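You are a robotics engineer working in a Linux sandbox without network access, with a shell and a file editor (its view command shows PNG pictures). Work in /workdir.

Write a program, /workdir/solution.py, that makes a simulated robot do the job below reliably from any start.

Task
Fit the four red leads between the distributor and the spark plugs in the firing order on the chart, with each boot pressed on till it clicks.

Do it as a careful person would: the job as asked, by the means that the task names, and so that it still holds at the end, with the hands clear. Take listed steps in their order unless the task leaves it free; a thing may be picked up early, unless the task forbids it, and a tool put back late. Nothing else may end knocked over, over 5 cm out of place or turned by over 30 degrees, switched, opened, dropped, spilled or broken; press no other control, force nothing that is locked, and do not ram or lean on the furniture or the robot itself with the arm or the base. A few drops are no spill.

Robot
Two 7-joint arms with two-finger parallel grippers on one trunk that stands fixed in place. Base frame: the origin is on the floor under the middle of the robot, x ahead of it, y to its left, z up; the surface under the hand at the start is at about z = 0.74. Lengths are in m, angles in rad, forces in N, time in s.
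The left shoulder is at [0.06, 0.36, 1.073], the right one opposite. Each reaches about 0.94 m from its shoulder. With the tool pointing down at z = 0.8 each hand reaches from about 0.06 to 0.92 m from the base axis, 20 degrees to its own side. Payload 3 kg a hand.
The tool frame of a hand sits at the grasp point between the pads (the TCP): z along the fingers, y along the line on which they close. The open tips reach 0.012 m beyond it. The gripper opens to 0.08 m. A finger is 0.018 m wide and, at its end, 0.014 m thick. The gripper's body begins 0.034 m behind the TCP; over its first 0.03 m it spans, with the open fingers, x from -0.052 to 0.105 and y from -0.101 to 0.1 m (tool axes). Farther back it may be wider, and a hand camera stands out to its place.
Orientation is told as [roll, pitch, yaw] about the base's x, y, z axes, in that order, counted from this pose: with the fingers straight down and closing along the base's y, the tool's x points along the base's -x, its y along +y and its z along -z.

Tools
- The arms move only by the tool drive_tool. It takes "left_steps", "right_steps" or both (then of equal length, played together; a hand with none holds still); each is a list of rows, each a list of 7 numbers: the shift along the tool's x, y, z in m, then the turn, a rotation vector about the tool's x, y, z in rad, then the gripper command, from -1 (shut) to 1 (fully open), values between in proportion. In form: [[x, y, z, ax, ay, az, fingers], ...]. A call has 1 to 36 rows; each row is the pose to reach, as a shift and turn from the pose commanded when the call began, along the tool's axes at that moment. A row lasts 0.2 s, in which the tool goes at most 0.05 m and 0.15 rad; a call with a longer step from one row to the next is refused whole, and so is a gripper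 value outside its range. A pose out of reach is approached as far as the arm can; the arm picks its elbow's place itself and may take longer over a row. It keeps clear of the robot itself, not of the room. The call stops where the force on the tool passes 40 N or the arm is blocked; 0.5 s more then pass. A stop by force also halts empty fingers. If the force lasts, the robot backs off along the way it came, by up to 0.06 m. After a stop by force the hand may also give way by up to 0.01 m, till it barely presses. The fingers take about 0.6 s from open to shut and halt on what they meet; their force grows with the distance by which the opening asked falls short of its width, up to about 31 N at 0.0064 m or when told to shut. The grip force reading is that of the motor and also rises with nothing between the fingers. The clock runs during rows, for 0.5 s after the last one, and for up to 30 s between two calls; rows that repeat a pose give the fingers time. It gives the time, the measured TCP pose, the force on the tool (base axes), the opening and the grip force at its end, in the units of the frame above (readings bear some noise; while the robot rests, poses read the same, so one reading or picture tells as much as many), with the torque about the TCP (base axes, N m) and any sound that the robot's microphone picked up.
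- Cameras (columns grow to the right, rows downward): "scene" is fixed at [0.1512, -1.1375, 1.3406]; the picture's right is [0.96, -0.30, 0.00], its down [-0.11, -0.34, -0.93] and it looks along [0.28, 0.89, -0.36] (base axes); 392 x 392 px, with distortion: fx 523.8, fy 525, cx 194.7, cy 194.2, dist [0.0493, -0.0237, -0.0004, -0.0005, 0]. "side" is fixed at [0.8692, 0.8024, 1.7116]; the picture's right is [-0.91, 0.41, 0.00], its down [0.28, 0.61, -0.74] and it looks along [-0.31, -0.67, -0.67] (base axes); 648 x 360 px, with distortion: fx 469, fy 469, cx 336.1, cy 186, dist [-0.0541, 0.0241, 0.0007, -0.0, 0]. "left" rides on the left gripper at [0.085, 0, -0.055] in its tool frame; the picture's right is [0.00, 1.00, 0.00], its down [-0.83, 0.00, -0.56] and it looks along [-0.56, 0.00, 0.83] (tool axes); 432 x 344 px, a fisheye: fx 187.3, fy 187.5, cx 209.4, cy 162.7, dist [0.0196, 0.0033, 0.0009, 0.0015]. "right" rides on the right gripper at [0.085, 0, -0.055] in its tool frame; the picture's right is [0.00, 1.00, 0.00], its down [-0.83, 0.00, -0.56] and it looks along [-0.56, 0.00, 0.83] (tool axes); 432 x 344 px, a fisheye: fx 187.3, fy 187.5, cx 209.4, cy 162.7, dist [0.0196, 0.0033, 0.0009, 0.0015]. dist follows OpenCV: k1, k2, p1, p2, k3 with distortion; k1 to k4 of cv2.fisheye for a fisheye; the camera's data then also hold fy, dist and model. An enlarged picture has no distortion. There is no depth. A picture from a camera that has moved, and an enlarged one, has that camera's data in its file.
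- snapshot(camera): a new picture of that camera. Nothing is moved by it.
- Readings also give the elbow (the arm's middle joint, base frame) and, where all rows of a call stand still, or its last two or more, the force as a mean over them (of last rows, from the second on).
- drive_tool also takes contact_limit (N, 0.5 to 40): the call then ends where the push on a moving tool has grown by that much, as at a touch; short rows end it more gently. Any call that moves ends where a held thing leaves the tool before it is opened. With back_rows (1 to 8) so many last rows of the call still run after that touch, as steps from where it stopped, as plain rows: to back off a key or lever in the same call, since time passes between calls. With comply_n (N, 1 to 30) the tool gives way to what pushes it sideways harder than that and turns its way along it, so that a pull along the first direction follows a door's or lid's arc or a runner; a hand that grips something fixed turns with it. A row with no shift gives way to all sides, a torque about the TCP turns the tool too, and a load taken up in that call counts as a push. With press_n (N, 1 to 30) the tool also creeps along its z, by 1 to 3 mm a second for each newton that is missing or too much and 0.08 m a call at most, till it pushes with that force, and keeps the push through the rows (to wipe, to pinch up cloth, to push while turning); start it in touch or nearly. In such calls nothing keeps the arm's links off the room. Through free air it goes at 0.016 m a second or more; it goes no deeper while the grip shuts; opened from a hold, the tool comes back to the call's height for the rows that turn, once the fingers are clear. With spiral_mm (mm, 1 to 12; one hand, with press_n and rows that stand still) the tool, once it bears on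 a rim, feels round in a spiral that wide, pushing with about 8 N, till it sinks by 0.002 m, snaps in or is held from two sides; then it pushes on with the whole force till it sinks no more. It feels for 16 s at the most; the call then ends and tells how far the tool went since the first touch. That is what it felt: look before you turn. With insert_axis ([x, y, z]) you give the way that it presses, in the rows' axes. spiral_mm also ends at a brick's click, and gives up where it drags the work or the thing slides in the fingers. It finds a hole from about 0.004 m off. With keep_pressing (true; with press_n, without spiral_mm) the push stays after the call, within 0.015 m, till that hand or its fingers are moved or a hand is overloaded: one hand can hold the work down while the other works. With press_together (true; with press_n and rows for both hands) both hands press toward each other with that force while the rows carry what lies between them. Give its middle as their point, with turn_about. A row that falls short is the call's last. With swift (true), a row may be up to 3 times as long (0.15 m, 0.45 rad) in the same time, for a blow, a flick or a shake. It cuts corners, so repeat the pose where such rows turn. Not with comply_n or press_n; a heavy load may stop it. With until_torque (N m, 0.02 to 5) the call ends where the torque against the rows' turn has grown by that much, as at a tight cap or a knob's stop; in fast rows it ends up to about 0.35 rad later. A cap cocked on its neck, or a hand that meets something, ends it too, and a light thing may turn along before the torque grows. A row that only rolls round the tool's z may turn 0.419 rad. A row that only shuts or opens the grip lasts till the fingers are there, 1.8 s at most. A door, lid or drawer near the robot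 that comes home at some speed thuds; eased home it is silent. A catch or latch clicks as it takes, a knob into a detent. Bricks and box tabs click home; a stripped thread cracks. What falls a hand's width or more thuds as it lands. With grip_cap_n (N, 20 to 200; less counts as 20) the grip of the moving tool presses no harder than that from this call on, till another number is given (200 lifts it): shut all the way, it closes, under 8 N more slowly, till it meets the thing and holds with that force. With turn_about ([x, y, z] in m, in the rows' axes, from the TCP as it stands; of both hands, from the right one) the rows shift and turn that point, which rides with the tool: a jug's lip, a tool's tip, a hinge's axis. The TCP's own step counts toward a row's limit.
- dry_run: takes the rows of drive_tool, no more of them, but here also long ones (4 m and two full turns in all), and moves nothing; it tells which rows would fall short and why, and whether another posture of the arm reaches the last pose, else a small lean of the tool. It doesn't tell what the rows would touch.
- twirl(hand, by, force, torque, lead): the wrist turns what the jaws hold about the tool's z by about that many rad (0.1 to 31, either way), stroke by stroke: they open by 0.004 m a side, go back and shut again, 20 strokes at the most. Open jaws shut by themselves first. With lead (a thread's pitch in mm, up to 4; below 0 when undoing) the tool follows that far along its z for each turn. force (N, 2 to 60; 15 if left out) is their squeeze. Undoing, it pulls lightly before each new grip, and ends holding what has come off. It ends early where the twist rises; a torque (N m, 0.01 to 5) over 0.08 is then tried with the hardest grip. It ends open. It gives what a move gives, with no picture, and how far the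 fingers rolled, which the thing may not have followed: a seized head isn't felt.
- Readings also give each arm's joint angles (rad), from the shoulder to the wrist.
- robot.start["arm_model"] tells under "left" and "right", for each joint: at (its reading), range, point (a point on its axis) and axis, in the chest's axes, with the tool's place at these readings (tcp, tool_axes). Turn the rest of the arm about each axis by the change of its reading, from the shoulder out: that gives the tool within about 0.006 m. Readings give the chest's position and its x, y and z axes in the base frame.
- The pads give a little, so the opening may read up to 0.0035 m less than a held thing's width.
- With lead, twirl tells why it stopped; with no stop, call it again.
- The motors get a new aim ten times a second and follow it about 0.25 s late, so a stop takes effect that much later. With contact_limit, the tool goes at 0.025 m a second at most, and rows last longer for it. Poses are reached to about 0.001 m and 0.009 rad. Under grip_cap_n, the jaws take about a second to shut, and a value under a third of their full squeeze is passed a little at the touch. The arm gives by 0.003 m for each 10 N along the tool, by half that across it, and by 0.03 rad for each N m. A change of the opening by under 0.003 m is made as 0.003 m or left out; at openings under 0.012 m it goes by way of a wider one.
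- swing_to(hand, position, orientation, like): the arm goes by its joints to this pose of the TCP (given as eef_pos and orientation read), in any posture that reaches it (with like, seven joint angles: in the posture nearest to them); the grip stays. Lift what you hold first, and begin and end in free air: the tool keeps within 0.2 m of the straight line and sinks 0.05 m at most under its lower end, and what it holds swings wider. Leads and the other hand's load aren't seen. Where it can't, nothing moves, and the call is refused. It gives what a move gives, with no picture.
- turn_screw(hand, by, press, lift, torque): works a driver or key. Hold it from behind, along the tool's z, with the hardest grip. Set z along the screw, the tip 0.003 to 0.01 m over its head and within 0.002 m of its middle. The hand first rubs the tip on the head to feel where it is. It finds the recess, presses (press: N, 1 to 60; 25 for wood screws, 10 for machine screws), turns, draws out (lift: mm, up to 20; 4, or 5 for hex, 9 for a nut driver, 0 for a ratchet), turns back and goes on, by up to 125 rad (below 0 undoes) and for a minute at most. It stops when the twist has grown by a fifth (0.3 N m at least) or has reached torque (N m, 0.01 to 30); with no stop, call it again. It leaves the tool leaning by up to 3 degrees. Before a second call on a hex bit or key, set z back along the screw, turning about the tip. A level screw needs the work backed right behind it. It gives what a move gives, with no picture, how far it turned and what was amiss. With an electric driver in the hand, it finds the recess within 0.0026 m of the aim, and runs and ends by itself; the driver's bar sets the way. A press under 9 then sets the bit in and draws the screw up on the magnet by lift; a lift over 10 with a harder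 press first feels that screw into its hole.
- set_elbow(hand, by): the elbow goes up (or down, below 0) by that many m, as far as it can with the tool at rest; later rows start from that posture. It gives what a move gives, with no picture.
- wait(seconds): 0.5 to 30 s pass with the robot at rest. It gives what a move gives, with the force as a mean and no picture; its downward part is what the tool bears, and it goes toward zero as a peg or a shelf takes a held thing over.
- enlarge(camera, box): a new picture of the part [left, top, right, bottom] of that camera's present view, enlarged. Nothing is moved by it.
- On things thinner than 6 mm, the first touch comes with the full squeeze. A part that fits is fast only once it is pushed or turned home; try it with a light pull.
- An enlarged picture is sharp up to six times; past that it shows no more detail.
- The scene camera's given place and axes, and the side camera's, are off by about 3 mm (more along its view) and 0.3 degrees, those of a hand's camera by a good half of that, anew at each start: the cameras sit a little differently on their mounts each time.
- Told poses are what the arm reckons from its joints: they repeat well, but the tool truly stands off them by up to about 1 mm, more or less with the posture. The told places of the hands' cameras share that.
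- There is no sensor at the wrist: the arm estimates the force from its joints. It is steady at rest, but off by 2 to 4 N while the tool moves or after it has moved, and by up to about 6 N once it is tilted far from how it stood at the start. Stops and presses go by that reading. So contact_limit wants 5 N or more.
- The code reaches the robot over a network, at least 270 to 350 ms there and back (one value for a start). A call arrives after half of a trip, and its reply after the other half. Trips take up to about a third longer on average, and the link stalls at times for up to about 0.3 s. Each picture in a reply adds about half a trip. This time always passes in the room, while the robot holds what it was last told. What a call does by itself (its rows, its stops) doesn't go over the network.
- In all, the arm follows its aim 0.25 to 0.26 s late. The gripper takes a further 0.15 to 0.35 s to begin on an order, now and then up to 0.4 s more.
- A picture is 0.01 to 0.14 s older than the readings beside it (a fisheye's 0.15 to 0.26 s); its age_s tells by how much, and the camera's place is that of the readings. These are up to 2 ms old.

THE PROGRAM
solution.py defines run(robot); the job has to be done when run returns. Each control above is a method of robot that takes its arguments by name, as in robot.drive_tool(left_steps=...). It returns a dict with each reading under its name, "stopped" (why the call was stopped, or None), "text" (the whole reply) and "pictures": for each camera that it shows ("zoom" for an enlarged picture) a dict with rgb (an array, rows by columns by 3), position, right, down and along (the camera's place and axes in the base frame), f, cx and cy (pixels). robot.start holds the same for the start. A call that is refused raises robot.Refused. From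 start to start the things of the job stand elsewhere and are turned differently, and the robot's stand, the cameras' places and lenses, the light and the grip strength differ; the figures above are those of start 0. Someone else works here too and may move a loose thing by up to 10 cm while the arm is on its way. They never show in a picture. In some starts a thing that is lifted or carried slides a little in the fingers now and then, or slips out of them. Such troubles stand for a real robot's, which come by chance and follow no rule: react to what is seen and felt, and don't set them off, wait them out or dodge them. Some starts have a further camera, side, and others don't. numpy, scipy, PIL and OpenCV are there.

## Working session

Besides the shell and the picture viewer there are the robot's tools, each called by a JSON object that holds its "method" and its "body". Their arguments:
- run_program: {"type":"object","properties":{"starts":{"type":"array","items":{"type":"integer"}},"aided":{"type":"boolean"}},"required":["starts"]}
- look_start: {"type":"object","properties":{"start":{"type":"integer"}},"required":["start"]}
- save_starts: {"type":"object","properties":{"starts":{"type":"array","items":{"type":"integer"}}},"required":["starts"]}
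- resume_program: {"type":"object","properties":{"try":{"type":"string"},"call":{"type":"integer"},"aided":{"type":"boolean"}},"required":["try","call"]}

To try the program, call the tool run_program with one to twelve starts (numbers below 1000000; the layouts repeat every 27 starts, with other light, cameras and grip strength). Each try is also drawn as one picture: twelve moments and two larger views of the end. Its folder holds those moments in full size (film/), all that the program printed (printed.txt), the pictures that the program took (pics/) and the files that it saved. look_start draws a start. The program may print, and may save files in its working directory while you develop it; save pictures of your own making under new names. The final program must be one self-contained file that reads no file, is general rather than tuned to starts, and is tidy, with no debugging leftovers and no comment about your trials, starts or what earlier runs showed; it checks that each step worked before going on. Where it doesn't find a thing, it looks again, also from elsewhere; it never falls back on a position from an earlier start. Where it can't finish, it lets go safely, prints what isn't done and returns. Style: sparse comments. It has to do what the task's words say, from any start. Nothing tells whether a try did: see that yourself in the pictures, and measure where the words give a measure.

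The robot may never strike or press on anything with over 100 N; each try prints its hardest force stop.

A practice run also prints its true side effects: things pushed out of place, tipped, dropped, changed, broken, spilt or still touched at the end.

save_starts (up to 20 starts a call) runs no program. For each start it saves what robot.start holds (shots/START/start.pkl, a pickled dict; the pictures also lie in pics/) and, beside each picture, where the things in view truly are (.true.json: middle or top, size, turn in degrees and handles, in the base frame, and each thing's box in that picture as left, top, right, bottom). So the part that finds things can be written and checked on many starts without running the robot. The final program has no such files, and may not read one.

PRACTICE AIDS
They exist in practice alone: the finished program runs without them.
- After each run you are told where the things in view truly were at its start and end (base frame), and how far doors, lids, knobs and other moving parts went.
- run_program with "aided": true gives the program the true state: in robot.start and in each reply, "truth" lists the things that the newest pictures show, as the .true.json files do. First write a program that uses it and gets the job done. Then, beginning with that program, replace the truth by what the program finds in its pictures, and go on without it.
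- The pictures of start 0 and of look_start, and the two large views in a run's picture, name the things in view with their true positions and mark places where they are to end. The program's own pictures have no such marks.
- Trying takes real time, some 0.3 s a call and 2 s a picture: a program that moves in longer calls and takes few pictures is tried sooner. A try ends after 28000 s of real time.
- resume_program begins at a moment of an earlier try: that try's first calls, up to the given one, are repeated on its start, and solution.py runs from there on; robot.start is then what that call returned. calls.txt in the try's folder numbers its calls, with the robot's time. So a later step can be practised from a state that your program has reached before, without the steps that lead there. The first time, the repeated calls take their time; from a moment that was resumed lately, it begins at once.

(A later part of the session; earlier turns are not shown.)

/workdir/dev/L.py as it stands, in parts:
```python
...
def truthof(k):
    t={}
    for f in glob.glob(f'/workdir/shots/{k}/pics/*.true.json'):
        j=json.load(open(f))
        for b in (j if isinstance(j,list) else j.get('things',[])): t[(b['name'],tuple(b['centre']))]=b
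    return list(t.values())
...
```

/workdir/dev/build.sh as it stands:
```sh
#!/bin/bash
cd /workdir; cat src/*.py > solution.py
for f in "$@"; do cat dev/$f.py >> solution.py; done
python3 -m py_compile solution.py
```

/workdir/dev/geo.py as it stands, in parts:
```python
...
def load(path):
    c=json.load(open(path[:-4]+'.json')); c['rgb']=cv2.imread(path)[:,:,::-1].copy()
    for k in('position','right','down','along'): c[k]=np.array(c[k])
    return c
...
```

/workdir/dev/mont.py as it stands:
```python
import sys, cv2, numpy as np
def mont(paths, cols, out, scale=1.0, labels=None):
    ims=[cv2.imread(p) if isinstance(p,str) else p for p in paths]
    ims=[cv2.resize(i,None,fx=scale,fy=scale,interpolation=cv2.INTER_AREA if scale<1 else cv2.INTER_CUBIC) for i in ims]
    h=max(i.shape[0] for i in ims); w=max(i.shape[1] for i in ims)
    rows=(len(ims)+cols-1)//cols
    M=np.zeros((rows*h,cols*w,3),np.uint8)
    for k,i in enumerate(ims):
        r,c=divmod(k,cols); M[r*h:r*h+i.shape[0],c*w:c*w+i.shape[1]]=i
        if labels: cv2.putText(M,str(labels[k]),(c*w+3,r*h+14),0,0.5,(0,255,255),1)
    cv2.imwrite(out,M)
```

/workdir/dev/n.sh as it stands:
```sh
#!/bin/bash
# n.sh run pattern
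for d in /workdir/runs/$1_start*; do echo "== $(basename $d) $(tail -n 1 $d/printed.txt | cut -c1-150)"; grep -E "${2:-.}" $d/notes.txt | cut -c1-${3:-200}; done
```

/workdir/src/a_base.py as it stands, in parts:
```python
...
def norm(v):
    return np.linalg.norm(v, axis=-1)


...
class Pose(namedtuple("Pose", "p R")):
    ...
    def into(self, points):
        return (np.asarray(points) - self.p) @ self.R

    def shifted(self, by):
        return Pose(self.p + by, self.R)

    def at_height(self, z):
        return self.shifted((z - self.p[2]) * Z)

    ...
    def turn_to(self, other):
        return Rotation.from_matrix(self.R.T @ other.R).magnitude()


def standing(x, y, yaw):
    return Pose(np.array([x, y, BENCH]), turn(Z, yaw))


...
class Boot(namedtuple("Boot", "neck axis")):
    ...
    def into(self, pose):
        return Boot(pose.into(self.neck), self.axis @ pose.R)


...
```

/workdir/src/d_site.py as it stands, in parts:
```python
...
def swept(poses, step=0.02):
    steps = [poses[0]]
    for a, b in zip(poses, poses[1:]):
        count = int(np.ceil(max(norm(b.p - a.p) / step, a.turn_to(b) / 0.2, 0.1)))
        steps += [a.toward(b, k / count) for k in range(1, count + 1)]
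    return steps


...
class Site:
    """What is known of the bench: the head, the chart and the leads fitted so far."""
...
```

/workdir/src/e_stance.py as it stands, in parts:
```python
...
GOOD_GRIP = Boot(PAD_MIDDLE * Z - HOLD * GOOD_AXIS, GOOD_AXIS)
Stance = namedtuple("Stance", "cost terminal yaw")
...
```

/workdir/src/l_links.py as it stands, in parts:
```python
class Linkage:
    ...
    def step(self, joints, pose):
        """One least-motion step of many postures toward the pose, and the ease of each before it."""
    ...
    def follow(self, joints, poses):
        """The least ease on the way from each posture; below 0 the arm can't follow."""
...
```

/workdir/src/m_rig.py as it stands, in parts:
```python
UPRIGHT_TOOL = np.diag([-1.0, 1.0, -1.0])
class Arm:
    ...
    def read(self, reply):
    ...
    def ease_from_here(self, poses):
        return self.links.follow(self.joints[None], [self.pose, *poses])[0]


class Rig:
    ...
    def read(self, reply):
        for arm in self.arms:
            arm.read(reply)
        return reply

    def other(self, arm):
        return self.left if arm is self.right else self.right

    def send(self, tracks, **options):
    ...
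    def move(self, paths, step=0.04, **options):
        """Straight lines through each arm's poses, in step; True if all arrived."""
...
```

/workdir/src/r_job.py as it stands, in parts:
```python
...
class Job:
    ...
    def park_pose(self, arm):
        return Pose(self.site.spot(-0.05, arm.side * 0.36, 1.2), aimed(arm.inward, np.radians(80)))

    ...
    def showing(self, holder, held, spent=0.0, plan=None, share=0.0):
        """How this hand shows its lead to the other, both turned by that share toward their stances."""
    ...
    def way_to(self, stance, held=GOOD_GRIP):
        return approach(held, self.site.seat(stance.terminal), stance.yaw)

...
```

```bash
cd /workdir; cat > dev/x4.py <<'E'

import pickle
def run(robot):
    J=Job(robot); rig=J.rig
    T=robot.start['truth']; h=[t for t in T if 'head' in t['name'] or 'engine' in t['name']][0]
    c=h.get('centre') or h.get('top'); site=J.site=Site(standing(c[0],c[1],0),None,None)
    out=[]
    rig.move({a:[J.park_pose(a)] for a in rig.arms})
    front=c[0]>0.45
    cases=[(0,3,5,7,140),(1,0,-5,4,-140),(1,1,20,5,-90)] if front else [(1,7,-5,3,-185),(0,3,-185,7,-5),(1,0,-5,4,-140)]
    for a,t,yaw,t2,yaw2 in cases:
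        arm=rig.arms[a]; keeper=rig.other(arm)
        plan={arm:Stance(0,t,np.radians(yaw)),keeper:Stance(0,t2,np.radians(yaw2))}
        second=J.showing(keeper,GOOD_GRIP,0,plan,1)
        way=[Pose(J.park_pose(arm).p,second.eyes[0].R),*second.eyes,second.catcher,*J.way_to(plan[arm])]
        rig.move({arm:way[:1]}); q0=arm.joints.copy(); P=arm.pose
        L=arm.links; r=np.random.default_rng(0); q=L.low+(L.high-L.low)*r.uniform(0.03,0.97,(1500,7))
        for _ in range(40): q,e=L.step(q,P)
        q=q[e>-0.001]; seen=[q0]
        for x in q[np.argsort(norm(q-q0))]:
            if all(norm(x-s)>0.7 for s in seen): seen.append(x)
        for x in seen[:16]:
            try:
                rep=rig.read(robot.swing_to(hand=arm.name,position=P.p.tolist(),like=x.tolist(),orientation=Rotation.from_matrix(P.R@UPRIGHT_TOOL).as_euler('xyz').tolist()))
                txt=rep['stopped']
            except robot.Refused as f: txt=str(f)
            poses=swept([arm.pose,*way],0.06)[1:]
            poses=poses if len(poses)<=36 else way
            rows=[[*arm.pose.into(p.p).tolist(),*Rotation.from_matrix(arm.pose.R.T@p.R).as_rotvec().tolist(),1] for p in poses]
            d=robot.dry_run(**{arm.name+'_steps':rows})['text']
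            out.append(dict(case=(a,t,yaw),want=x,got=arm.joints.copy(),txt=txt,dry=d,n=len(poses),way=[tuple(p) for p in way],ew=L.follow(x[None],way)[0],eg=arm.ease_from_here(way)))
        try: rig.read(robot.swing_to(hand=arm.name,position=P.p.tolist(),like=q0.tolist(),orientation=Rotation.from_matrix(P.R@UPRIGHT_TOOL).as_euler('xyz').tolist()))
        except robot.Refused: pass
        rig.move({arm:[J.park_pose(arm)]})
    pickle.dump(out,open('x4.pkl','wb'))
E
python3 - <<'E'
import sys; sys.path.insert(0,'/workdir/dev')
from L import *
print([(t['name'],t.get('centre')) for t in truthof(0) if 'lead' not in t['name']][:14])
for k in range(27):
    try: print(k,[t['centre'][:2] for t in truthof(k) if 'head' in t['name']][:1],end=' ')
    except Exception as e: pass
E
dev/build.sh x4
```

```text
[('firing order chart', [0.846, -0.145, 0.873])]
0 [] 1 [] 2 [] 3 [] 4 [] 5 [] 6 [] 7 [] 8 [] 9 [] 10 [] 11 [] 12 [] 13 [] 14 [] 15 [] 16 [] 17 [] 18 [] 19 [] 20 [] 21 [] 22 [] 23 [] 24 [] 25 [] 26 [] 
```

```bash
cd /workdir; python3 - <<'E'
import sys; sys.path.insert(0,'/workdir/dev')
from L import *
import pickle
print(pickle.load(open('dev/heads.pkl','rb')))
print(set(t['name'] for t in truthof(0)))
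E
```

```text
({0: (array([ 0.5516, -0.0515,  0.74  ]), array([[ 1.    ,  0.0031,  0.    ],
       [-0.0031,  1.    ,  0.    ],
       [ 0.    ,  0.    ,  1.    ]])), 1: (array([ 0.5475, -0.0488,  0.74  ]), array([[ 1.    , -0.0005,  0.    ],
       [ 0.0005,  1.    ,  0.    ],
       [ 0.    ,  0.    ,  1.    ]])), 2: (array([0.4003, 0.    , 0.74  ]), array([[ 1.    , -0.0017,  0.    ],
       [ 0.0017,  1.    ,  0.    ],
       [ 0.    ,  0.    ,  1.    ]])), 3: (array([0.4006, 0.0001, 0.74  ]), array([[ 1.    , -0.0034,  0.    ],
       [ 0.0034,  1.    ,  0.    ],
       [ 0.    ,  0.    ,  1.    ]])), 6: (array([0.5997, 0.0009, 0.74  ]), array([[ 1.    , -0.0012,  0.    ],
       [ 0.0012,  1.    ,  0.    ],
       [ 0.    ,  0.    ,  1.    ]])), 7: (array([ 0.549 , -0.0516,  0.74  ]), array([[ 1.    ,  0.0011,  0.    ],
       [-0.0011,  1.    ,  0.    ],
       [ 0.    ,  0.    ,  1.    ]])), 12: (array([ 0.5487, -0.0509,  0.74  ]), array([[ 1.   ,  0.002,  0.   ],
       [-0.002,  1.   ,  0.   ],
       [ 0.   ,  0.   ,  1.   ]])), 13: (array([ 0.5523, -0.0496,  0.74  ]), array([[ 1.    , -0.0043,  0.    ],
       [ 0.0043,  1.    ,  0.    ],
       [ 0.    ,  0.    ,  1.    ]])), 16: (array([ 0.5509, -0.0509,  0.74  ]), array([[ 1., -0.,  0.],
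       [ 0.,  1.,  0.],
       [ 0.,  0.,  1.]])), 19: (array([ 0.5511, -0.0529,  0.74  ]), array([[ 1.    ,  0.0035,  0.    ],
       [-0.0035,  1.    ,  0.    ],
       [ 0.    ,  0.    ,  1.    ]])), 20: (array([ 0.5507, -0.0479,  0.74  ]), array([[ 1.    , -0.0022,  0.    ],
       [ 0.0022,  1.    ,  0.    ],
       [ 0.    ,  0.    ,  1.    ]])), 21: (array([ 0.5521, -0.0509,  0.74  ]), array([[ 1.    , -0.0026,  0.    ],
       [ 0.0026,  1.    ,  0.    ],
       [ 0.    ,  0.    ,  1.    ]]))}, {0: array([ 0.7507, -0.1422, -0.0576]), 1: array([ 0.7408, -0.0838,  0.0074]), 2: array([ 0.6066, -0.0029, -0.1372]), 3: array([ 0.621 ,  0.0334, -0.1273]), 6: array([0.8201, 0.0676, 0.0374]), 7: array([ 0.7483, -0.0162, -0.0569]), 12: array([ 0.7887,  0.0015, -0.1058]), 13: array([ 0.7673,  0.0428, -0.0196]), 16: array([ 0.7572, -0.0129, -0.0868]), 19: array([ 0.7661, -0.0871, -0.0683]), 20: array([ 0.7848,  0.0354, -0.2802]), 21: array([ 0.7808, -0.0827,  0.0112])})
{'firing order chart', 'red plug lead', 'lead boot'}
```

```bash
cd /workdir; python3 - <<'E'
s=open('dev/x4.py').read()
a=s.index("    T=robot.start"); b=s.index("    out=[]")
s=s[:a]+s[b:]
head,body=s.split("    out=[]\n")
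body,tail=body.split("    pickle.dump")
body="    for c in ((0.55,-0.05),(0.5,-0.05),(0.4,0),(0.6,0)):\n        site=J.site=Site(standing(c[0],c[1],0),None,None)\n"+''.join('    '+l+'\n' for l in body.splitlines())
open('dev/x4.py','w').write(head+"    out=[]\n"+body.replace("case=(a,t,yaw)","case=(c,a,t,yaw)")+"    pickle.dump"+tail)
E
dev/build.sh x4
```

```text
(no output)
```

{"method": "run_program", "body": {"starts": [0], "aided": true}}

```text
start 0: the program ran to its end; ended at 782 s after 360 calls; force stops 0; side effects: none; picture: runs/019_start0/film.png
truly, at the start (base frame, m): red plug lead middle [0.435, 0.021, 0.744]; lead boot middle [0.454, 0.192, 0.749], turned -8.0 degrees; lead boot middle [0.421, -0.15, 0.749], turned -105.0 degrees; red plug lead middle [0.454, -0.1, 0.744]; lead boot middle [0.473, 0.071, 0.749], turned 24.0 degrees; lead boot middle [0.432, -0.271, 0.749], turned 149.0 degrees; red plug lead middle [0.641, -0.094, 0.744]; lead boot middle [0.641, 0.078, 0.749], turned -5.0 degrees; lead boot middle [0.641, -0.266, 0.749], turned -8.0 degrees; red plug lead middle [0.683, -0.099, 0.744]; lead boot middle [0.685, 0.073, 0.749], turned -6.0 degrees; lead boot middle [0.68, -0.271, 0.749], turned -176.0 degrees; firing order chart middle [0.846, -0.145, 0.873], turned -95.0 degrees
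truly, at the end (base frame, m): red plug lead middle [0.435, 0.021, 0.744]; lead boot middle [0.454, 0.192, 0.749], turned -8.0 degrees; lead boot middle [0.421, -0.15, 0.749], turned -105.0 degrees; red plug lead middle [0.454, -0.1, 0.744]; lead boot middle [0.473, 0.071, 0.749], turned 24.0 degrees; lead boot middle [0.432, -0.271, 0.749], turned 149.0 degrees; red plug lead middle [0.641, -0.094, 0.744]; lead boot middle [0.641, 0.078, 0.749], turned -5.0 degrees; lead boot middle [0.641, -0.266, 0.749], turned -8.0 degrees; red plug lead middle [0.683, -0.099, 0.744]; lead boot middle [0.685, 0.073, 0.749], turned -6.0 degrees; lead boot middle [0.68, -0.271, 0.749], turned -176.0 degrees
```

```bash
cd /workdir; cat > dev/t14.py <<'E'
from L import *
import re
D=pickle.load(open(sys.argv[1],'rb')); last=None
for d in D:
    if d['case']!=last: last=d['case']; print('==',last,d['n'])
    dry=d['dry']; m=re.search(r'row ([\d, ]+).*?: (.*?);.*?short by ([\d.]+) m and ([\d.]+)',dry)
    dry=(f"r{m[1].split(',')[0].strip()}..{m[1].split(',')[-1].strip()} {m[2][8:30]} {m[3]}" if m else 'OK' if 'short' not in dry else dry[:60])
    miss=norm(d['want']-d['got'])
    print(np.array2string(d['want'],precision=1,floatmode='fixed'),f"miss {miss:.2f}",(np.array2string(d['got'],precision=1,floatmode='fixed') if miss>0.3 else ''),f"e {d['ew']:.2f}/{d['eg']:.2f}",dry,(d['txt'] or '')[:50])
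E
cd dev; python3 t14.py ../runs/019_start0/x4.pkl | head -120
```

```text
== ((0.55, -0.05), 0, 3, 5) 22
[-0.1 -0.6  0.2  2.5  0.0  0.9  0.2] miss 0.00  e -0.65/-0.63 OK 
[ 0.4 -0.6 -0.2  2.4 -0.3  0.9  0.4] miss 0.00  e -0.32/-0.32 OK 
[-0.5 -0.7  0.5  2.4  0.4  0.9 -0.1] miss 0.02  e -0.42/-0.43 OK 
[ 0.8 -0.7 -0.5  2.4 -0.6  1.0  0.7] miss 0.02  e -0.23/-0.23 OK 
[-0.9 -1.0  0.8  2.4  0.8  1.1 -0.4] miss 0.09  e -0.49/-0.50 OK 
[ 1.2 -1.0 -0.8  2.4 -0.9  1.3  0.9] miss 0.13  e -0.18/-0.16 OK 
[ 1.6 -1.3 -0.8  2.3 -1.2  1.7  1.1] miss 0.16  e 0.03/-0.12 OK 
[ 2.0 -1.7 -0.7  2.3 -1.5  2.1  1.1] miss 0.99 [ 1.5 -1.2 -0.8  2.3 -1.1  1.5  1.0] e 0.14/-0.70 OK 
[-1.9  1.0  2.4  2.4 -0.9  1.3  0.9] miss 0.03  e -0.17/-0.16 OK 
[-1.5  1.3  2.3  2.3 -1.2  1.6  1.0] miss 0.05  e -0.25/-0.39 OK 
[-2.3  0.7  2.6  2.4 -0.6  1.0  0.7] miss 0.12  e -0.20/-0.20 OK 
[ 2.2  1.0 -2.4  2.4  0.8  1.1 -0.4] miss 0.03  e -0.49/-0.49 OK 
[-1.2  1.6  2.4  2.3 -1.5  2.1  1.1] miss 1.87 [-2.2  0.8  2.5  2.4 -0.7  1.1  0.7] e 0.19/-0.18 OK 
[ 2.7  0.7 -2.6  2.4  0.4  0.9 -0.1] miss 7.20 [-2.2  0.8  2.5  2.4 -0.7  1.1  0.7] e -0.41/-0.18 OK it found no way there; nothing moved
== ((0.55, -0.05), 1, 0, -5) 19
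[-0.3 -0.6  0.1  2.5  0.1  0.9 -0.1] miss 0.00  e -0.31/-0.31 OK 
[-0.7 -0.7  0.5  2.4  0.5  1.0 -0.4] miss 0.01  e -0.34/-0.34 OK 
[ 0.2 -0.6 -0.2  2.5 -0.2  0.9  0.1] miss 0.02  e -0.30/-0.30 OK 
[-1.1 -0.9  0.8  2.4  0.8  1.2 -0.6] miss 0.12  e -0.38/-0.38 OK 
[ 0.6 -0.8 -0.6  2.4 -0.6  1.0  0.4] miss 0.08  e -1.24/-1.07 OK 
[ 1.0 -1.0 -0.8  2.4 -0.9  1.2  0.6] miss 0.12  e -1.49/-1.39 OK 
[-1.9 -1.6  0.8  2.3  1.4  2.0 -1.0] miss 0.81 [-1.5 -1.2  0.8  2.4  1.1  1.5 -0.8] e -0.53/-0.47 OK 
[ 1.4 -1.4 -0.8  2.3 -1.2  1.6  0.8] miss 0.40 [ 1.2 -1.2 -0.8  2.4 -1.0  1.4  0.7] e -0.37/-0.82 OK 
[ 1.7 -1.7 -0.7  2.3 -1.4  2.0  0.9] miss 1.10 [ 1.2 -1.2 -0.8  2.4 -1.0  1.4  0.7] e 0.12/-0.81 OK 
[-2.2  1.0  2.4  2.4 -0.9  1.2  0.6] miss 0.05  e -1.09/-2.19 OK 
[-1.8  1.3  2.3  2.4 -1.2  1.6  0.8] miss 0.04  e -0.35/-0.52 OK 
[-2.6  0.7  2.6  2.4 -0.5  1.0  0.3] miss 0.12  e -1.09/-1.09 OK 
[ 2.0  0.9 -2.4  2.4  0.8  1.2 -0.6] miss 6.91 [-2.5  0.8  2.6  2.4 -0.6  1.0  0.4] e -0.38/-1.09 OK it found no way there; nothing moved
[-1.5  1.7  2.4  2.3 -1.4  2.0  0.9] miss 1.89 [-2.5  0.8  2.5  2.4 -0.6  1.0  0.4] e 0.12/-1.09 OK 
[ 2.4  0.7 -2.7  2.4  0.5  1.0 -0.4] miss 7.24 [-2.5  0.8  2.5  2.4 -0.6  1.0  0.4] e -0.34/-1.09 OK it found no way there; nothing moved
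[ 1.2  1.6 -2.4  2.3  1.4  2.0 -1.0] miss 3.98 [ 0.1 -0.6 -0.2  2.5 -0.2  0.9  0.1] e -0.53/-0.30 OK 
== ((0.55, -0.05), 1, 1, 20) 17
[-0.1 -0.6 -0.1  2.4  0.2  0.9 -0.6] miss 0.00  e -0.63/-0.63 OK 
[ 0.3 -0.7 -0.4  2.4 -0.1  0.9 -0.4] miss 0.00  e -0.63/-0.63 OK 
[-0.6 -0.6  0.3  2.4  0.5  1.0 -0.8] miss 0.02  e -0.65/-0.64 OK 
[-1.0 -0.8  0.6  2.4  0.8  1.2 -1.0] miss 0.10  e -0.42/-0.42 OK 
[ 0.7 -0.8 -0.7  2.4 -0.5  1.0 -0.1] miss 0.03  e -0.29/-0.28 OK 
[ 1.1 -1.1 -0.9  2.4 -0.9  1.3  0.2] miss 0.06  e -0.20/-0.33 OK 
[ 1.5 -1.5 -0.9  2.3 -1.2  1.6  0.4] miss 0.81 [ 1.1 -1.1 -0.9  2.4 -0.8  1.2  0.2] e 0.32/-0.34 OK 
[-1.9 -1.5  0.8  2.3  1.4  2.0 -1.4] miss 0.18  e -0.53/-0.53 OK 
[ 1.9  0.9 -2.4  2.3  1.0  1.4 -1.2] miss 0.03  e -0.39/-0.38 OK 
[-2.2  1.0  2.3  2.4 -0.7  1.1  0.1] miss 0.05  e -0.14/-0.13 OK 
[ 2.3  0.7 -2.6  2.4  0.7  1.1 -0.9] miss 0.13  e -0.35/-0.39 OK 
[ 1.3  1.5 -2.3  2.3  1.4  2.0 -1.4] miss 0.09  e -0.54/-0.53 OK 
[-1.8  1.3  2.3  2.3 -1.0  1.5  0.3] miss 0.06  e 0.16/0.11 OK 
[-2.5  0.7  2.5  2.4 -0.3  1.0 -0.2] miss 0.12  e -0.18/-0.18 OK 
[-1.5  1.7  2.4  2.3 -1.3  1.9  0.5] miss 0.75 [-1.9  1.3  2.3  2.3 -1.0  1.4  0.3] e 0.12/0.11 OK 
== ((0.5, -0.05), 0, 3, 5) 22
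[-0.1 -0.8  0.2  2.6  0.1  1.0  0.1] miss 0.00  e -0.32/-0.32 OK 
[ 0.3 -0.8 -0.1  2.6 -0.2  1.0  0.4] miss 0.01  e -0.56/-0.56 OK 
[-0.5 -0.9  0.5  2.5  0.5  1.1 -0.2] miss 0.00  e -0.42/-0.42 OK 
[ 0.7 -0.9 -0.4  2.5 -0.6  1.1  0.7] miss 0.04  e -0.39/-0.39 OK 
[ 1.2 -1.1 -0.7  2.5 -0.9  1.4  0.9] miss 0.13  e -0.21/-0.33 OK 
[ 1.6 -1.4 -0.7  2.4 -1.1  1.7  1.1] miss 0.23  e -0.24/-0.19 OK 
[ 2.0 -1.7 -0.7  2.4 -1.4  2.1  1.2] miss 0.95 [ 1.4 -1.3 -0.7  2.5 -1.1  1.6  1.0] e 0.10/-0.20 OK 
[-2.0  1.1  2.5  2.5 -0.9  1.3  0.9] miss 0.05  e -0.22/-0.18 OK 
[-1.6  1.4  2.4  2.4 -1.2  1.7  1.1] miss 0.05  e -0.18/-0.18 OK 
[-2.4  0.9  2.7  2.5 -0.6  1.1  0.7] miss 0.11  e -0.36/-0.36 OK 
[-1.2  1.7  2.5  2.4 -1.4  2.1  1.2] miss 1.29 [-1.9  1.1  2.5  2.5 -0.9  1.4  0.9] e 0.13/-0.27 OK 
[ 2.3  1.1 -2.5  2.5  0.7  1.2 -0.4] miss 0.06  e -0.40/-0.40 OK 
[ 2.8  0.9 -2.7  2.5  0.4  1.0 -0.1] miss 0.86 [ 2.3  1.1 -2.4  2.5  0.8  1.2 -0.4] e -0.39/-0.40 OK 
== ((0.5, -0.05), 1, 0, -5) 19
[-0.3 -0.8  0.1  2.6  0.2  0.9 -0.2] miss 0.00  e -0.25/-0.25 OK 
[-0.7 -0.9  0.4  2.5  0.5  1.0 -0.5] miss 0.04  e -0.33/-0.33 OK 
[ 0.2 -0.8 -0.2  2.6 -0.2  1.0  0.1] miss 0.03  e -0.23/-0.24 OK 
[ 0.6 -0.9 -0.5  2.5 -0.6  1.1  0.4] miss 0.08  e -0.57/-0.66 OK 
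[ 1.0 -1.2 -0.7  2.5 -0.9  1.3  0.7] miss 0.11  e -1.23/-0.80 OK 
[ 1.4 -1.5 -0.7  2.5 -1.2  1.7  0.9] miss 0.93 [ 0.9 -1.1 -0.7  2.5 -0.8  1.2  0.6] e -0.60/-0.91 OK 
[-2.2  1.1  2.5  2.5 -0.8  1.3  0.6] miss 0.05  e -1.87/-1.87 OK 
[-2.7  0.9  2.7  2.5 -0.5  1.0  0.4] miss 0.12  e -1.87/-1.87 OK 
[-1.9  1.4  2.4  2.5 -1.1  1.7  0.8] miss 0.03  e -2.00/-2.02 OK 
[ 2.2  1.0 -2.5  2.5  0.7  1.2 -0.6] miss 0.07  e -0.24/-0.25 OK 
[ 2.6  0.8 -2.8  2.6  0.4  1.0 -0.4] miss 0.13  e -0.29/-0.32 OK 
== ((0.5, -0.05), 1, 1, 20) 17
[-0.1 -0.8 -0.1  2.5  0.2  1.0 -0.6] miss 0.00  e -0.78/-0.78 OK 
[-0.6 -0.8  0.3  2.5  0.5  1.1 -0.9] miss 0.02  e -0.28/-0.28 OK 
[ 0.3 -0.8 -0.4  2.5 -0.2  1.0 -0.3] miss 0.03  e -0.71/-0.71 OK 
[-1.1 -0.9  0.6  2.5  0.8  1.3 -1.1] miss 0.04  e -0.24/-0.25 OK 
[ 0.7 -1.0 -0.7  2.5 -0.5  1.1 -0.0] miss 0.07  e -0.25/-0.67 OK 
[ 1.1 -1.3 -0.8  2.5 -0.9  1.4  0.2] miss 0.12  e 0.07/-0.11 OK 
[ 1.4 -1.7 -0.7  2.4 -1.2  1.8  0.4] miss 0.96 [ 1.0 -1.2 -0.8  2.5 -0.8  1.3  0.2] e 0.17/-0.30 OK 
[-1.9 -1.6  0.7  2.4  1.4  2.2 -1.5] miss 0.67 [-1.6 -1.3  0.7  2.4  1.1  1.8 -1.4] e -0.53/-0.50 OK 
[ 2.1  1.0 -2.6  2.5  0.8  1.3 -1.1] miss 0.07  e -0.23/-0.24 OK 
[-2.3  1.1  2.4  2.5 -0.7  1.2  0.1] miss 6.83 [ 2.0  1.0 -2.5  2.5  0.9  1.4 -1.2] e -0.44/-0.24 OK it found no way there; nothing moved
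[ 1.2  1.6 -2.5  2.4  1.3  2.1 -1.5] miss 1.34 [ 2.0  1.0 -2.5  2.5  0.9  1.4 -1.2] e -0.53/-0.25 OK 
[-1.9  1.5  2.3  2.4 -1.0  1.6  0.4] miss 6.71 [ 2.0  1.0 -2.5  2.5  0.9  1.4 -1.2] e 0.11/-0.25 OK it found no way there; nothing moved
[-2.6  0.9  2.6  2.5 -0.3  1.0 -0.2] miss 7.10 [ 2.0  1.0 -2.5  2.5  0.9  1.4 -1.2] e -0.44/-0.25 OK it found no way there; nothing moved
[ 2.5  0.8 -2.8  2.5  0.6  1.1 -0.9] miss 0.13  e -0.30/-0.31 OK 
== ((0.4, 0), 1, 7, -5) 17
[-0.4 -1.2  0.2  2.7  0.3  1.2 -0.2] miss 0.03  e -0.02/-0.02 OK 
[ 0.1 -1.2 -0.0  2.7 -0.1  1.2  0.1] miss 0.01  e -0.21/-0.19 OK 
[ 0.5 -1.2 -0.3  2.7 -0.4  1.3  0.5] miss 0.00  e -0.33/-0.33 OK 
[ 0.9 -1.4 -0.5  2.7 -0.8  1.5  0.8] miss 0.12  e -0.59/-0.44 OK 
[ 1.4 -1.6 -0.5  2.6 -1.0  1.9  1.1] miss 1.00 [ 0.8 -1.3 -0.4  2.7 -0.7  1.4  0.7] e -0.44/-0.33 OK 
[-2.2  1.4  2.7  2.7 -0.7  1.5  0.8] miss 0.04  e -0.93/-0.92 r13..17  4, 7 at its end (1 is 0.048 
[-1.8  1.6  2.6  2.6 -1.0  1.9  1.0] miss 0.67 [-2.2  1.4  2.7  2.7 -0.8  1.5  0.8] e -0.45/-0.92 r13..17 would meet the robot's 0.053 
[ 2.4  1.3 -2.7  2.7  0.6  1.4 -0.5] miss 0.08  e -0.84/-0.84 r10..16  2 at its end (1 is at 0.047 
== ((0.4, 0), 0, 3, -185) 19
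[ 0.9 -0.7 -0.6  2.2 -0.2  1.9 -2.8] miss 0.00  e 0.34/0.34 OK 
[ 0.3 -0.6 -0.2  2.2 -0.1  1.9 -3.1] miss 0.01  e 0.37/0.37 OK 
[ 1.3 -1.0 -0.8  2.2 -0.4  2.1 -2.5] miss 0.04  e -1.28/-1.24 OK 
[-0.2 -0.6  0.1  2.2  0.0  1.9 -3.3] miss 0.03  e 0.36/0.36 OK 
[ 1.7 -1.4 -0.8  2.1 -0.5  2.3 -2.1] miss 0.06  e -1.28/-1.28 OK 
[-0.7 -0.7  0.5  2.2  0.2  1.9 -3.5] miss 0.15  e 0.20/0.25 OK 
[ 2.3  0.7 -2.5  2.2  0.2  1.9 -3.6] miss 0.01  e 0.07/0.05 OK 
[-1.6  1.2  2.3  2.2 -0.5  2.2 -2.3] miss 0.08  e 0.35/0.35 OK 
[-1.3  1.6  2.4  2.1 -0.6  2.4 -1.9] miss 0.57 [-1.6  1.3  2.3  2.2 -0.5  2.2 -2.2] e 0.17/0.35 OK 
[-2.1  0.8  2.4  2.2 -0.3  2.0 -2.7] miss 0.17  e 0.15/0.03 OK 
[-2.6  0.6  2.7  2.2 -0.2  1.9 -3.0] miss 0.24  e 0.11/0.21 OK 
[ 1.1  1.7 -2.4  2.1  0.6  2.5  1.5] miss 0.79 [ 1.5  1.3 -2.3  2.2  0.5  2.2  2.0] e -3.87/-3.85 r5..19  7 at its end (1 is at 0.041 
[-2.0 -1.7  0.7  2.1  0.6  2.5  1.5] miss 0.73 [-1.6 -1.4  0.8  2.2  0.5  2.2  1.9] e -3.87/-3.84 r5..19  7 at its end (1 is at 0.041 
== ((0.4, 0), 1, 0, -5) 19
[-0.3 -1.2  0.2  2.7  0.3  1.2 -0.2] miss 0.00  e -0.01/-0.01 OK 
[ 0.1 -1.2 -0.0  2.7 -0.1  1.2  0.2] miss 0.02  e -0.01/-0.01 OK 
[ 0.5 -1.2 -0.3  2.7 -0.5  1.3  0.5] miss 0.04  e -0.01/0.05 OK 
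[ 1.0 -1.4 -0.5  2.7 -0.8  1.5  0.8] miss 0.12  e -0.28/-0.26 OK 
[ 1.4 -1.6 -0.5  2.6 -1.0  1.9  1.1] miss 0.93 [ 0.8 -1.3 -0.4  2.7 -0.7  1.4  0.7] e -0.31/-0.23 OK 
[-2.2  1.4  2.7  2.7 -0.8  1.5  0.8] miss 0.05  e -2.47/-2.47 r15..19  7 at its end (1 is at 0.045 
[-1.8  1.6  2.6  2.6 -1.0  1.9  1.0] miss 0.64 [-2.2  1.4  2.7  2.7 -0.8  1.5  0.8] e -1.32/-2.42 r15..19  7 at its end (1 is at 0.045 
```

```bash
cd /workdir; dev/n.sh 016 '!!|TROUBLE|plan|share' 230 | head -70; dev/n.sh 017 . 260 | head -40; grep -n -A22 "def can_reach\|def reaches\|dry_run" runs/016_start13/solution.py | head -60
```

```text
== 016_start0 Not done: the boot did not click
10 c10 plan r6@90:0.0 l2@-90:0.0
38 c27 share 1
60 c41 share 1
77 c53 plan r6@90:0.0 l2@-90:0.1
== 016_start13 Not done: the boot did not click
10 c10 plan r6@90:0.0 l2@-90:0.0
37 c27 share 1
59 c41 share 1
74 c53 plan r6@135:0.1 l2@-90:0.0
135 c88 plan r7@140:0.1 l3@5:1.2
162 c105 share 1
183 c119 share 1
200 c131 plan r7@140:0.1 l3@0:0.9
264 c167 plan l5@-90:0.0 r1@15:0.2
291 c184 share 1
311 c198 share 1
327 c210 plan l5@-90:0.1 r1@15:0.4
357 c228 !! stopped in row 5 (left hand): the force on the tool passed its limit at 60 N (the readings are from after the stop); the commanded pose is now the measured one []
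372 c238 !! None ['right hand out of reach, approached as far as the arm can: row 4 (row 4: joint 6 at its end (1 is at the shoulder); short by 0.004 m and 0.0 rad)']
385 c239 !! None ['right hand out of reach, approached as far as the arm can: row 2, 3 (row 2: joint 6 at its end (1 is at the shoulder); short by 0.0 m and 0.0 rad)']
386 c240 !! None ['right hand out of reach, approached as far as the arm can: row 1 (row 1: joint 6 at its end (1 is at the shoulder); short by 0.008 m and 0.0 rad)']
387 c241 !! None ['right hand out of reach, approached as far as the arm can: row 1 (row 1: joint 6 at its end (1 is at the shoulder); short by 0.004 m and 0.0 rad)']
388 c242 !! None ['right hand out of reach, approached as far as the arm can: row 1 (row 1: joint 6 at its end (1 is at the shoulder); short by 0.004 m and 0.0 rad)']
== 016_start19 Not done: an arm did not get where it was sent
10 c10 plan r6@90:0.0 l2@-90:0.0
40 c27 share 1
62 c41 share 1
80 c53 plan r6@90:0.0 l2@-90:0.0
148 c88 plan r7@140:0.1 l3@5:1.2
177 c105 share 1
199 c119 share 1
218 c131 plan r7@140:0.1 l3@5:1.2
287 c167 plan l5@-90:0.0 r1@15:0.2
316 c184 share 1
338 c198 share 1
355 c210 plan l5@-90:0.0 r1@20:0.3
364 c215 !! None ['right hand out of reach, approached as far as the arm can: row 3 (row 3: joint 6 at its end (1 is at the shoulder); short by 0.005 m and 0.0 rad)']
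367 c218 !! None ['right hand out of reach, approached as far as the arm can: row 1 (row 1: joint 6 at its end (1 is at the shoulder); short by 0.016 m and 0.0 rad)']
== 016_start3 Not done: an arm did not get where it was sent
9 c10 plan r6@90:0.0 l2@-90:0.0
37 c27 share 1
53 c39 plan r6@90:0.0 l2@-90:0.0
82 c56 !! stopped in row 5 (right hand): the force on the tool passed its limit at 40 N (the readings are from after the stop); the commanded pose is now the measured one []
114 c74 plan r7@40:0.1 l3@-185:0.6
143 c91 share 1
163 c105 share 1
182 c129 plan r7@0:0.3 l3@-185:1.1
255 c166 plan l5@-90:0.0 r1@15:0.2
269 c176 !! None ['right hand out of reach, approached as far as the arm can: row 11 (row 11: joint 2, 4 at its end (1 is at the shoulder); short by 0.013 m and 0.0 rad)']
== 016_start6 Not done: an arm did not get where it was sent
10 c10 plan r6@90:0.0 l2@-90:0.0
40 c27 share 1
56 c39 plan r6@90:0.0 l2@-90:0.0
== 016_start9 Not done: the boot did not click
10 c10 plan r6@90:0.0 l2@-90:0.0
38 c27 share 1
54 c39 plan r6@90:0.0 l2@-90:0.0
== 017_start13 swing [ 0.16 -0.3  -0.3   2.18  0.09  1.27 -1.72] [ 0.05 -0.39  1.4 ] None []
919:            return "fall short" not in self.robot.dry_run(**self.rows(self.tracks(paths, 1, 1.5)))["text"]
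920-        except self.robot.Refused:
921-            return False
922-
923-    def move(self, paths, step=0.04, **options):
924-        """Straight lines through each arm's poses, in step; True if all arrived."""
925-        tracks = {arm: track + track[-1:] for arm, track in self.tracks(paths, step, 0.12).items()}
926-        for first in range(0, max(map(len, tracks.values())), 18):
927-            part = {arm: track[first:first + 18] for arm, track in tracks.items()}
928-            if self.send(part, **options)["stopped"]:
929-                return False
930-            if any(norm(arm.pose.p - track[-1].p) > 0.008 or arm.pose.turn_to(track[-1]) > 0.03
931-                   for arm, track in part.items()):
932-                return False
933-        return True
934-
935-    def set_gap(self, arm, gap):
936-        arm.fingers = fingers_for(gap)
937-        return self.send({arm: [arm.pose] * 3})
938-
939-    def wait(self, seconds):
940-        return self.read(self.robot.wait(seconds=seconds))
941-grep: /workdir/runs/017_start13/notes.txt: No such file or directory
```

```bash
cd /workdir/dev; python3 t14.py ../runs/019_start0/x4.pkl | tail -n +121 | cut -c1-170
```

```text
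[ 2.4  1.3 -2.7  2.7  0.6  1.4 -0.5] miss 0.09  e -0.29/-0.29 r11..19 would meet the robot's 0.034 
== ((0.6, 0), 0, 3, 5) 22
[ 0.0 -0.5 -0.0  2.3 -0.1  0.8  0.1] miss 0.00  e -0.21/-0.21 OK 
[ 0.5 -0.5 -0.4  2.3 -0.3  0.9  0.3] miss 0.05  e -0.93/-0.48 OK 
[-0.5 -0.5  0.4  2.3  0.2  0.9 -0.1] miss 0.02  e -0.32/-0.33 OK 
[ 1.0 -0.7 -0.8  2.3 -0.7  1.0  0.6] miss 0.10  e -0.18/-0.20 OK 
[-0.9 -0.7  0.8  2.3  0.6  1.0 -0.3] miss 0.04  e -0.45/-0.46 OK 
[ 1.3 -1.0 -0.9  2.2 -1.0  1.3  0.8] miss 0.14  e -0.26/-0.24 OK 
[ 1.7 -1.4 -0.9  2.2 -1.3  1.7  0.9] miss 0.37 [ 1.5 -1.2 -0.9  2.2 -1.2  1.5  0.9] e 0.18/-0.07 OK 
[-1.9 -1.7  0.8  2.2  1.5  2.0 -0.8] miss 1.27 [-1.3 -1.0  0.9  2.3  1.0  1.3 -0.6] e -0.59/-0.52 OK 
[ 1.9  0.9 -2.2  2.3  0.8  1.1 -0.5] miss 0.02  e -0.53/-0.53 OK 
[-1.9  0.9  2.2  2.3 -0.9  1.2  0.7] miss 0.00  e -0.21/-0.22 OK 
[-1.6  1.2  2.2  2.2 -1.2  1.6  0.9] miss 0.06  e 0.11/0.06 OK 
[ 2.3  0.6 -2.5  2.3  0.5  0.9 -0.3] miss 0.12  e -0.42/-0.44 OK 
[-2.3  0.6  2.5  2.3 -0.6  1.0  0.5] miss 0.13  e -0.22/-0.19 OK 
[-1.3  1.6  2.3  2.2 -1.5  2.0  1.0] miss 1.38 [-1.9  0.9  2.2  2.3 -0.9  1.2  0.7] e 0.22/-0.22 OK 
[ 1.2  1.7 -2.4  2.2  1.5  2.0 -0.8] miss 3.92 [ 0.3 -0.5 -0.2  2.3 -0.2  0.9  0.2] e -0.59/-0.25 OK 
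[ 2.8  0.5 -2.8  2.3  0.2  0.9 -0.0] miss 0.19  e -0.31/-0.32 OK 
== ((0.6, 0), 1, 0, -5) 19
[ 1.9  1.0 -2.2  2.3  0.9  1.2 -0.6] miss 0.00  e -0.47/-0.47 OK 
[ 2.2  0.7 -2.4  2.3  0.6  1.0 -0.3] miss 0.10  e -0.47/-0.48 OK 
[ 1.2  1.7 -2.3  2.2  1.5  2.0 -0.8] miss 1.89 [ 2.1  0.7 -2.3  2.3  0.7  1.0 -0.4] e -0.61/-0.49 OK 
[ 2.7  0.5 -2.7  2.3  0.2  0.9 -0.1] miss 0.18  e -0.36/-0.39 OK 
[ 0.8 -0.6 -0.7  2.3 -0.6  1.0  0.5] miss 0.09  e -0.40/-0.54 OK 
[ 0.3 -0.5 -0.3  2.3 -0.2  0.9  0.3] miss 0.01  e -0.79/-0.82 OK 
[ 1.2 -0.9 -0.9  2.3 -0.9  1.2  0.7] miss 0.12  e -0.27/-0.28 OK 
[-0.1 -0.5  0.1  2.3  0.0  0.8  0.1] miss 0.01  e -0.05/-0.05 OK 
[ 1.6 -1.2 -0.9  2.2 -1.2  1.6  0.9] miss 0.09  e -0.03/-0.39 OK 
[-0.6 -0.5  0.5  2.3  0.3  0.9 -0.2] miss 0.04  e -0.39/-0.39 OK 
[ 1.9 -1.6 -0.8  2.2 -1.5  2.0  1.0] miss 0.81 [ 1.5 -1.2 -0.9  2.2 -1.2  1.5  0.9] e 0.21/-0.12 OK 
[-1.0 -0.7  0.8  2.3  0.7  1.0 -0.4] miss 0.10  e -0.50/-0.49 OK 
[-1.9 -1.7  0.8  2.2  1.5  2.0 -0.8] miss 1.25 [-1.3 -1.0  0.9  2.3  1.0  1.3 -0.6] e -0.61/-0.47 OK 
[-1.7  1.1  2.2  2.2 -1.2  1.5  0.9] miss 0.04  e -0.03/-0.06 OK 
[-1.3  1.5  2.3  2.2 -1.4  1.9  1.0] miss 0.78 [-1.7  1.1  2.2  2.2 -1.1  1.4  0.8] e 0.19/-0.10 OK 
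[-2.0  0.8  2.3  2.3 -0.8  1.1  0.7] miss 0.03  e -0.28/-0.29 OK 
== ((0.6, 0), 1, 1, 20) 17
[ 1.9  0.8 -2.3  2.2  0.9  1.3 -1.0] miss 0.00  e -0.49/-0.49 OK 
[ 2.3  0.6 -2.5  2.3  0.6  1.0 -0.8] miss 0.12  e -0.19/-0.19 OK 
[ 1.2  1.6 -2.3  2.2  1.6  2.1 -1.2] miss 1.95 [ 2.2  0.6 -2.4  2.3  0.7  1.1 -0.9] e -0.53/-0.41 OK 
[ 0.8 -0.6 -0.7  2.3 -0.4  0.9 -0.1] miss 0.06  e -0.73/-0.72 OK 
[ 0.4 -0.5 -0.3  2.3 -0.0  0.9 -0.3] miss 0.02  e -0.74/-0.68 OK 
[ 1.2 -0.9 -0.9  2.3 -0.7  1.1  0.2] miss 0.11  e -0.84/-0.85 OK 
[-0.1 -0.4  0.1  2.3  0.2  0.9 -0.5] miss 0.02  e -0.20/-0.21 OK 
[ 1.5 -1.2 -1.0  2.2 -1.1  1.4  0.4] miss 0.13  e 0.25/0.09 OK 
[ 1.8 -1.6 -0.8  2.2 -1.4  1.8  0.5] miss 0.96 [ 1.4 -1.1 -1.0  2.2 -1.0  1.3  0.3] e 0.22/-0.93 OK 
[-0.6 -0.5  0.5  2.3  0.5  1.0 -0.7] miss 0.00  e -0.19/-0.19 OK 
[-1.1 -0.7  0.8  2.3  0.8  1.1 -0.9] miss 0.12  e -0.47/-0.44 OK 
[-1.9 -1.5  0.8  2.2  1.5  2.0 -1.2] miss 0.59 [-1.6 -1.2  0.9  2.2  1.3  1.7 -1.2] e -0.53/-0.50 OK 
[-1.7  1.1  2.2  2.2 -1.0  1.3  0.4] miss 0.03  e 0.03/-0.22 OK 
[-1.4  1.5  2.3  2.2 -1.3  1.7  0.5] miss 0.76 [-1.8  1.1  2.2  2.2 -1.0  1.3  0.3] e 0.30/-0.94 OK 
[-2.1  0.8  2.3  2.3 -0.6  1.0  0.1] miss 0.05  e -3.72/-3.44 OK 
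[-2.5  0.6  2.5  2.3 -0.3  0.9 -0.2] miss 0.15  e -1.21/-1.21 OK 
```

```bash
cd /workdir; cat > dev/x5.py <<'E'

import pickle
def run(robot):
    J=Job(robot); rig=J.rig; out=[]
    J.site=Site(standing(0.55,-0.05,0),None,None)
    for a in rig.arms: a.opening=0.01
    rig.move({a:[J.park_pose(a)] for a in rig.arms}); home={a:(a.pose,a.joints.copy()) for a in rig.arms}
    def reset(arm):
        rig.move({arm:[arm.pose.at_height(1.15)]}); rig.move({arm:[home[arm][0]]})
        P,q=home[arm]
        try: rig.read(robot.swing_to(hand=arm.name,position=P.p.tolist(),like=q.tolist(),orientation=Rotation.from_matrix(P.R@UPRIGHT_TOOL).as_euler('xyz').tolist()))
        except robot.Refused: pass
    for c in ((0.55,-0.05),(0.5,-0.05),(0.4,0)):
        site=J.site=Site(standing(c[0],c[1],0),None,None)
        cases=[(0,3,5,7,140),(1,0,-5,4,-140),(1,1,20,5,-90)] if c[0]>0.45 else [(1,7,-5,3,-185),(1,1,15,5,-90),(1,0,-5,4,-140)]
        for (a,t,yaw,t2,yaw2),by in product(cases,(0,-0.12,-0.25)):
            arm=rig.arms[a]; keeper=rig.other(arm)
            plan={arm:Stance(0,t,np.radians(yaw)),keeper:Stance(0,t2,np.radians(yaw2))}
            second=J.showing(keeper,GOOD_GRIP,0,plan,1); ap=J.way_to(plan[arm])
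            way=[Pose(J.park_pose(arm).p,second.eyes[0].R),*second.eyes,second.catcher,*ap,ap.home.shifted(-0.006*Z),ap.behind,ap.top]
            rig.move({arm:way[:1]})
            if by: rig.read(robot.set_elbow(hand=arm.name,by=by))
            poses=swept([arm.pose,*way[:8]],0.05)[1:]
            rows=[[*arm.pose.into(p.p).tolist(),*Rotation.from_matrix(arm.pose.R.T@p.R).as_rotvec().tolist(),1] for p in poses]
            d=robot.dry_run(**{arm.name+'_steps':rows})['text']
            log=[]; send=rig.send; texts=[]
            def spy(*x,**k):
                r=send(*x,**k); texts.append((r['t'],r['stopped'],[l for l in r['text'].split('\n') if 'reach' in l or 'meet' in l],r[arm.name+'_elbow'])); return r
            rig.send=spy
            for p in way:
                ok=rig.move({arm:[p]},step=0.025); log.append((ok,arm.joints.copy(),norm(arm.pose.p-p.p),arm.pose.turn_to(p),texts[-1],arm.force.copy()))
            rig.send=send
            out.append(dict(case=(c,a,t,yaw,by),dry=d,log=log,way=[tuple(p) for p in way]))
            reset(arm)
    pickle.dump(out,open('x5.pkl','wb'))
E
dev/build.sh x5
```

```text
(no output)
```

{"method": "run_program", "body": {"starts": [6], "aided": true}}

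```text
start 6: the program ran to its end; ended at 988 s after 451 calls; force stops 0; side effects: none; picture: runs/020_start6/film.png
truly, at the start (base frame, m): red plug lead middle [0.463, 0.093, 0.744]; lead boot middle [0.451, 0.265, 0.749], turned 0.0 degrees; lead boot middle [0.475, -0.079, 0.749], turned -3.0 degrees; red plug lead middle [0.501, -0.027, 0.744]; lead boot middle [0.494, 0.145, 0.749], turned -3.0 degrees; lead boot middle [0.509, -0.198, 0.749], turned -173.0 degrees; red plug lead middle [0.721, 0.086, 0.744]; lead boot middle [0.743, 0.256, 0.749], turned -6.0 degrees; lead boot middle [0.692, -0.084, 0.749], turned -13.0 degrees; red plug lead middle [0.714, -0.132, 0.744]; lead boot middle [0.749, 0.037, 0.749], turned 26.0 degrees; lead boot middle [0.678, -0.3, 0.749], turned 160.0 degrees
truly, at the end (base frame, m): red plug lead middle [0.463, 0.093, 0.744]; lead boot middle [0.451, 0.265, 0.749], turned 0.0 degrees; lead boot middle [0.475, -0.079, 0.749], turned -3.0 degrees; red plug lead middle [0.501, -0.027, 0.744]; lead boot middle [0.494, 0.145, 0.749], turned -3.0 degrees; lead boot middle [0.509, -0.198, 0.749], turned -173.0 degrees; red plug lead middle [0.721, 0.086, 0.744]; lead boot middle [0.743, 0.256, 0.749], turned -6.0 degrees; lead boot middle [0.692, -0.084, 0.749], turned -13.0 degrees; red plug lead middle [0.714, -0.132, 0.744]; lead boot middle [0.749, 0.037, 0.749], turned 26.0 degrees; lead boot middle [0.678, -0.3, 0.749], turned 160.0 degrees
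```

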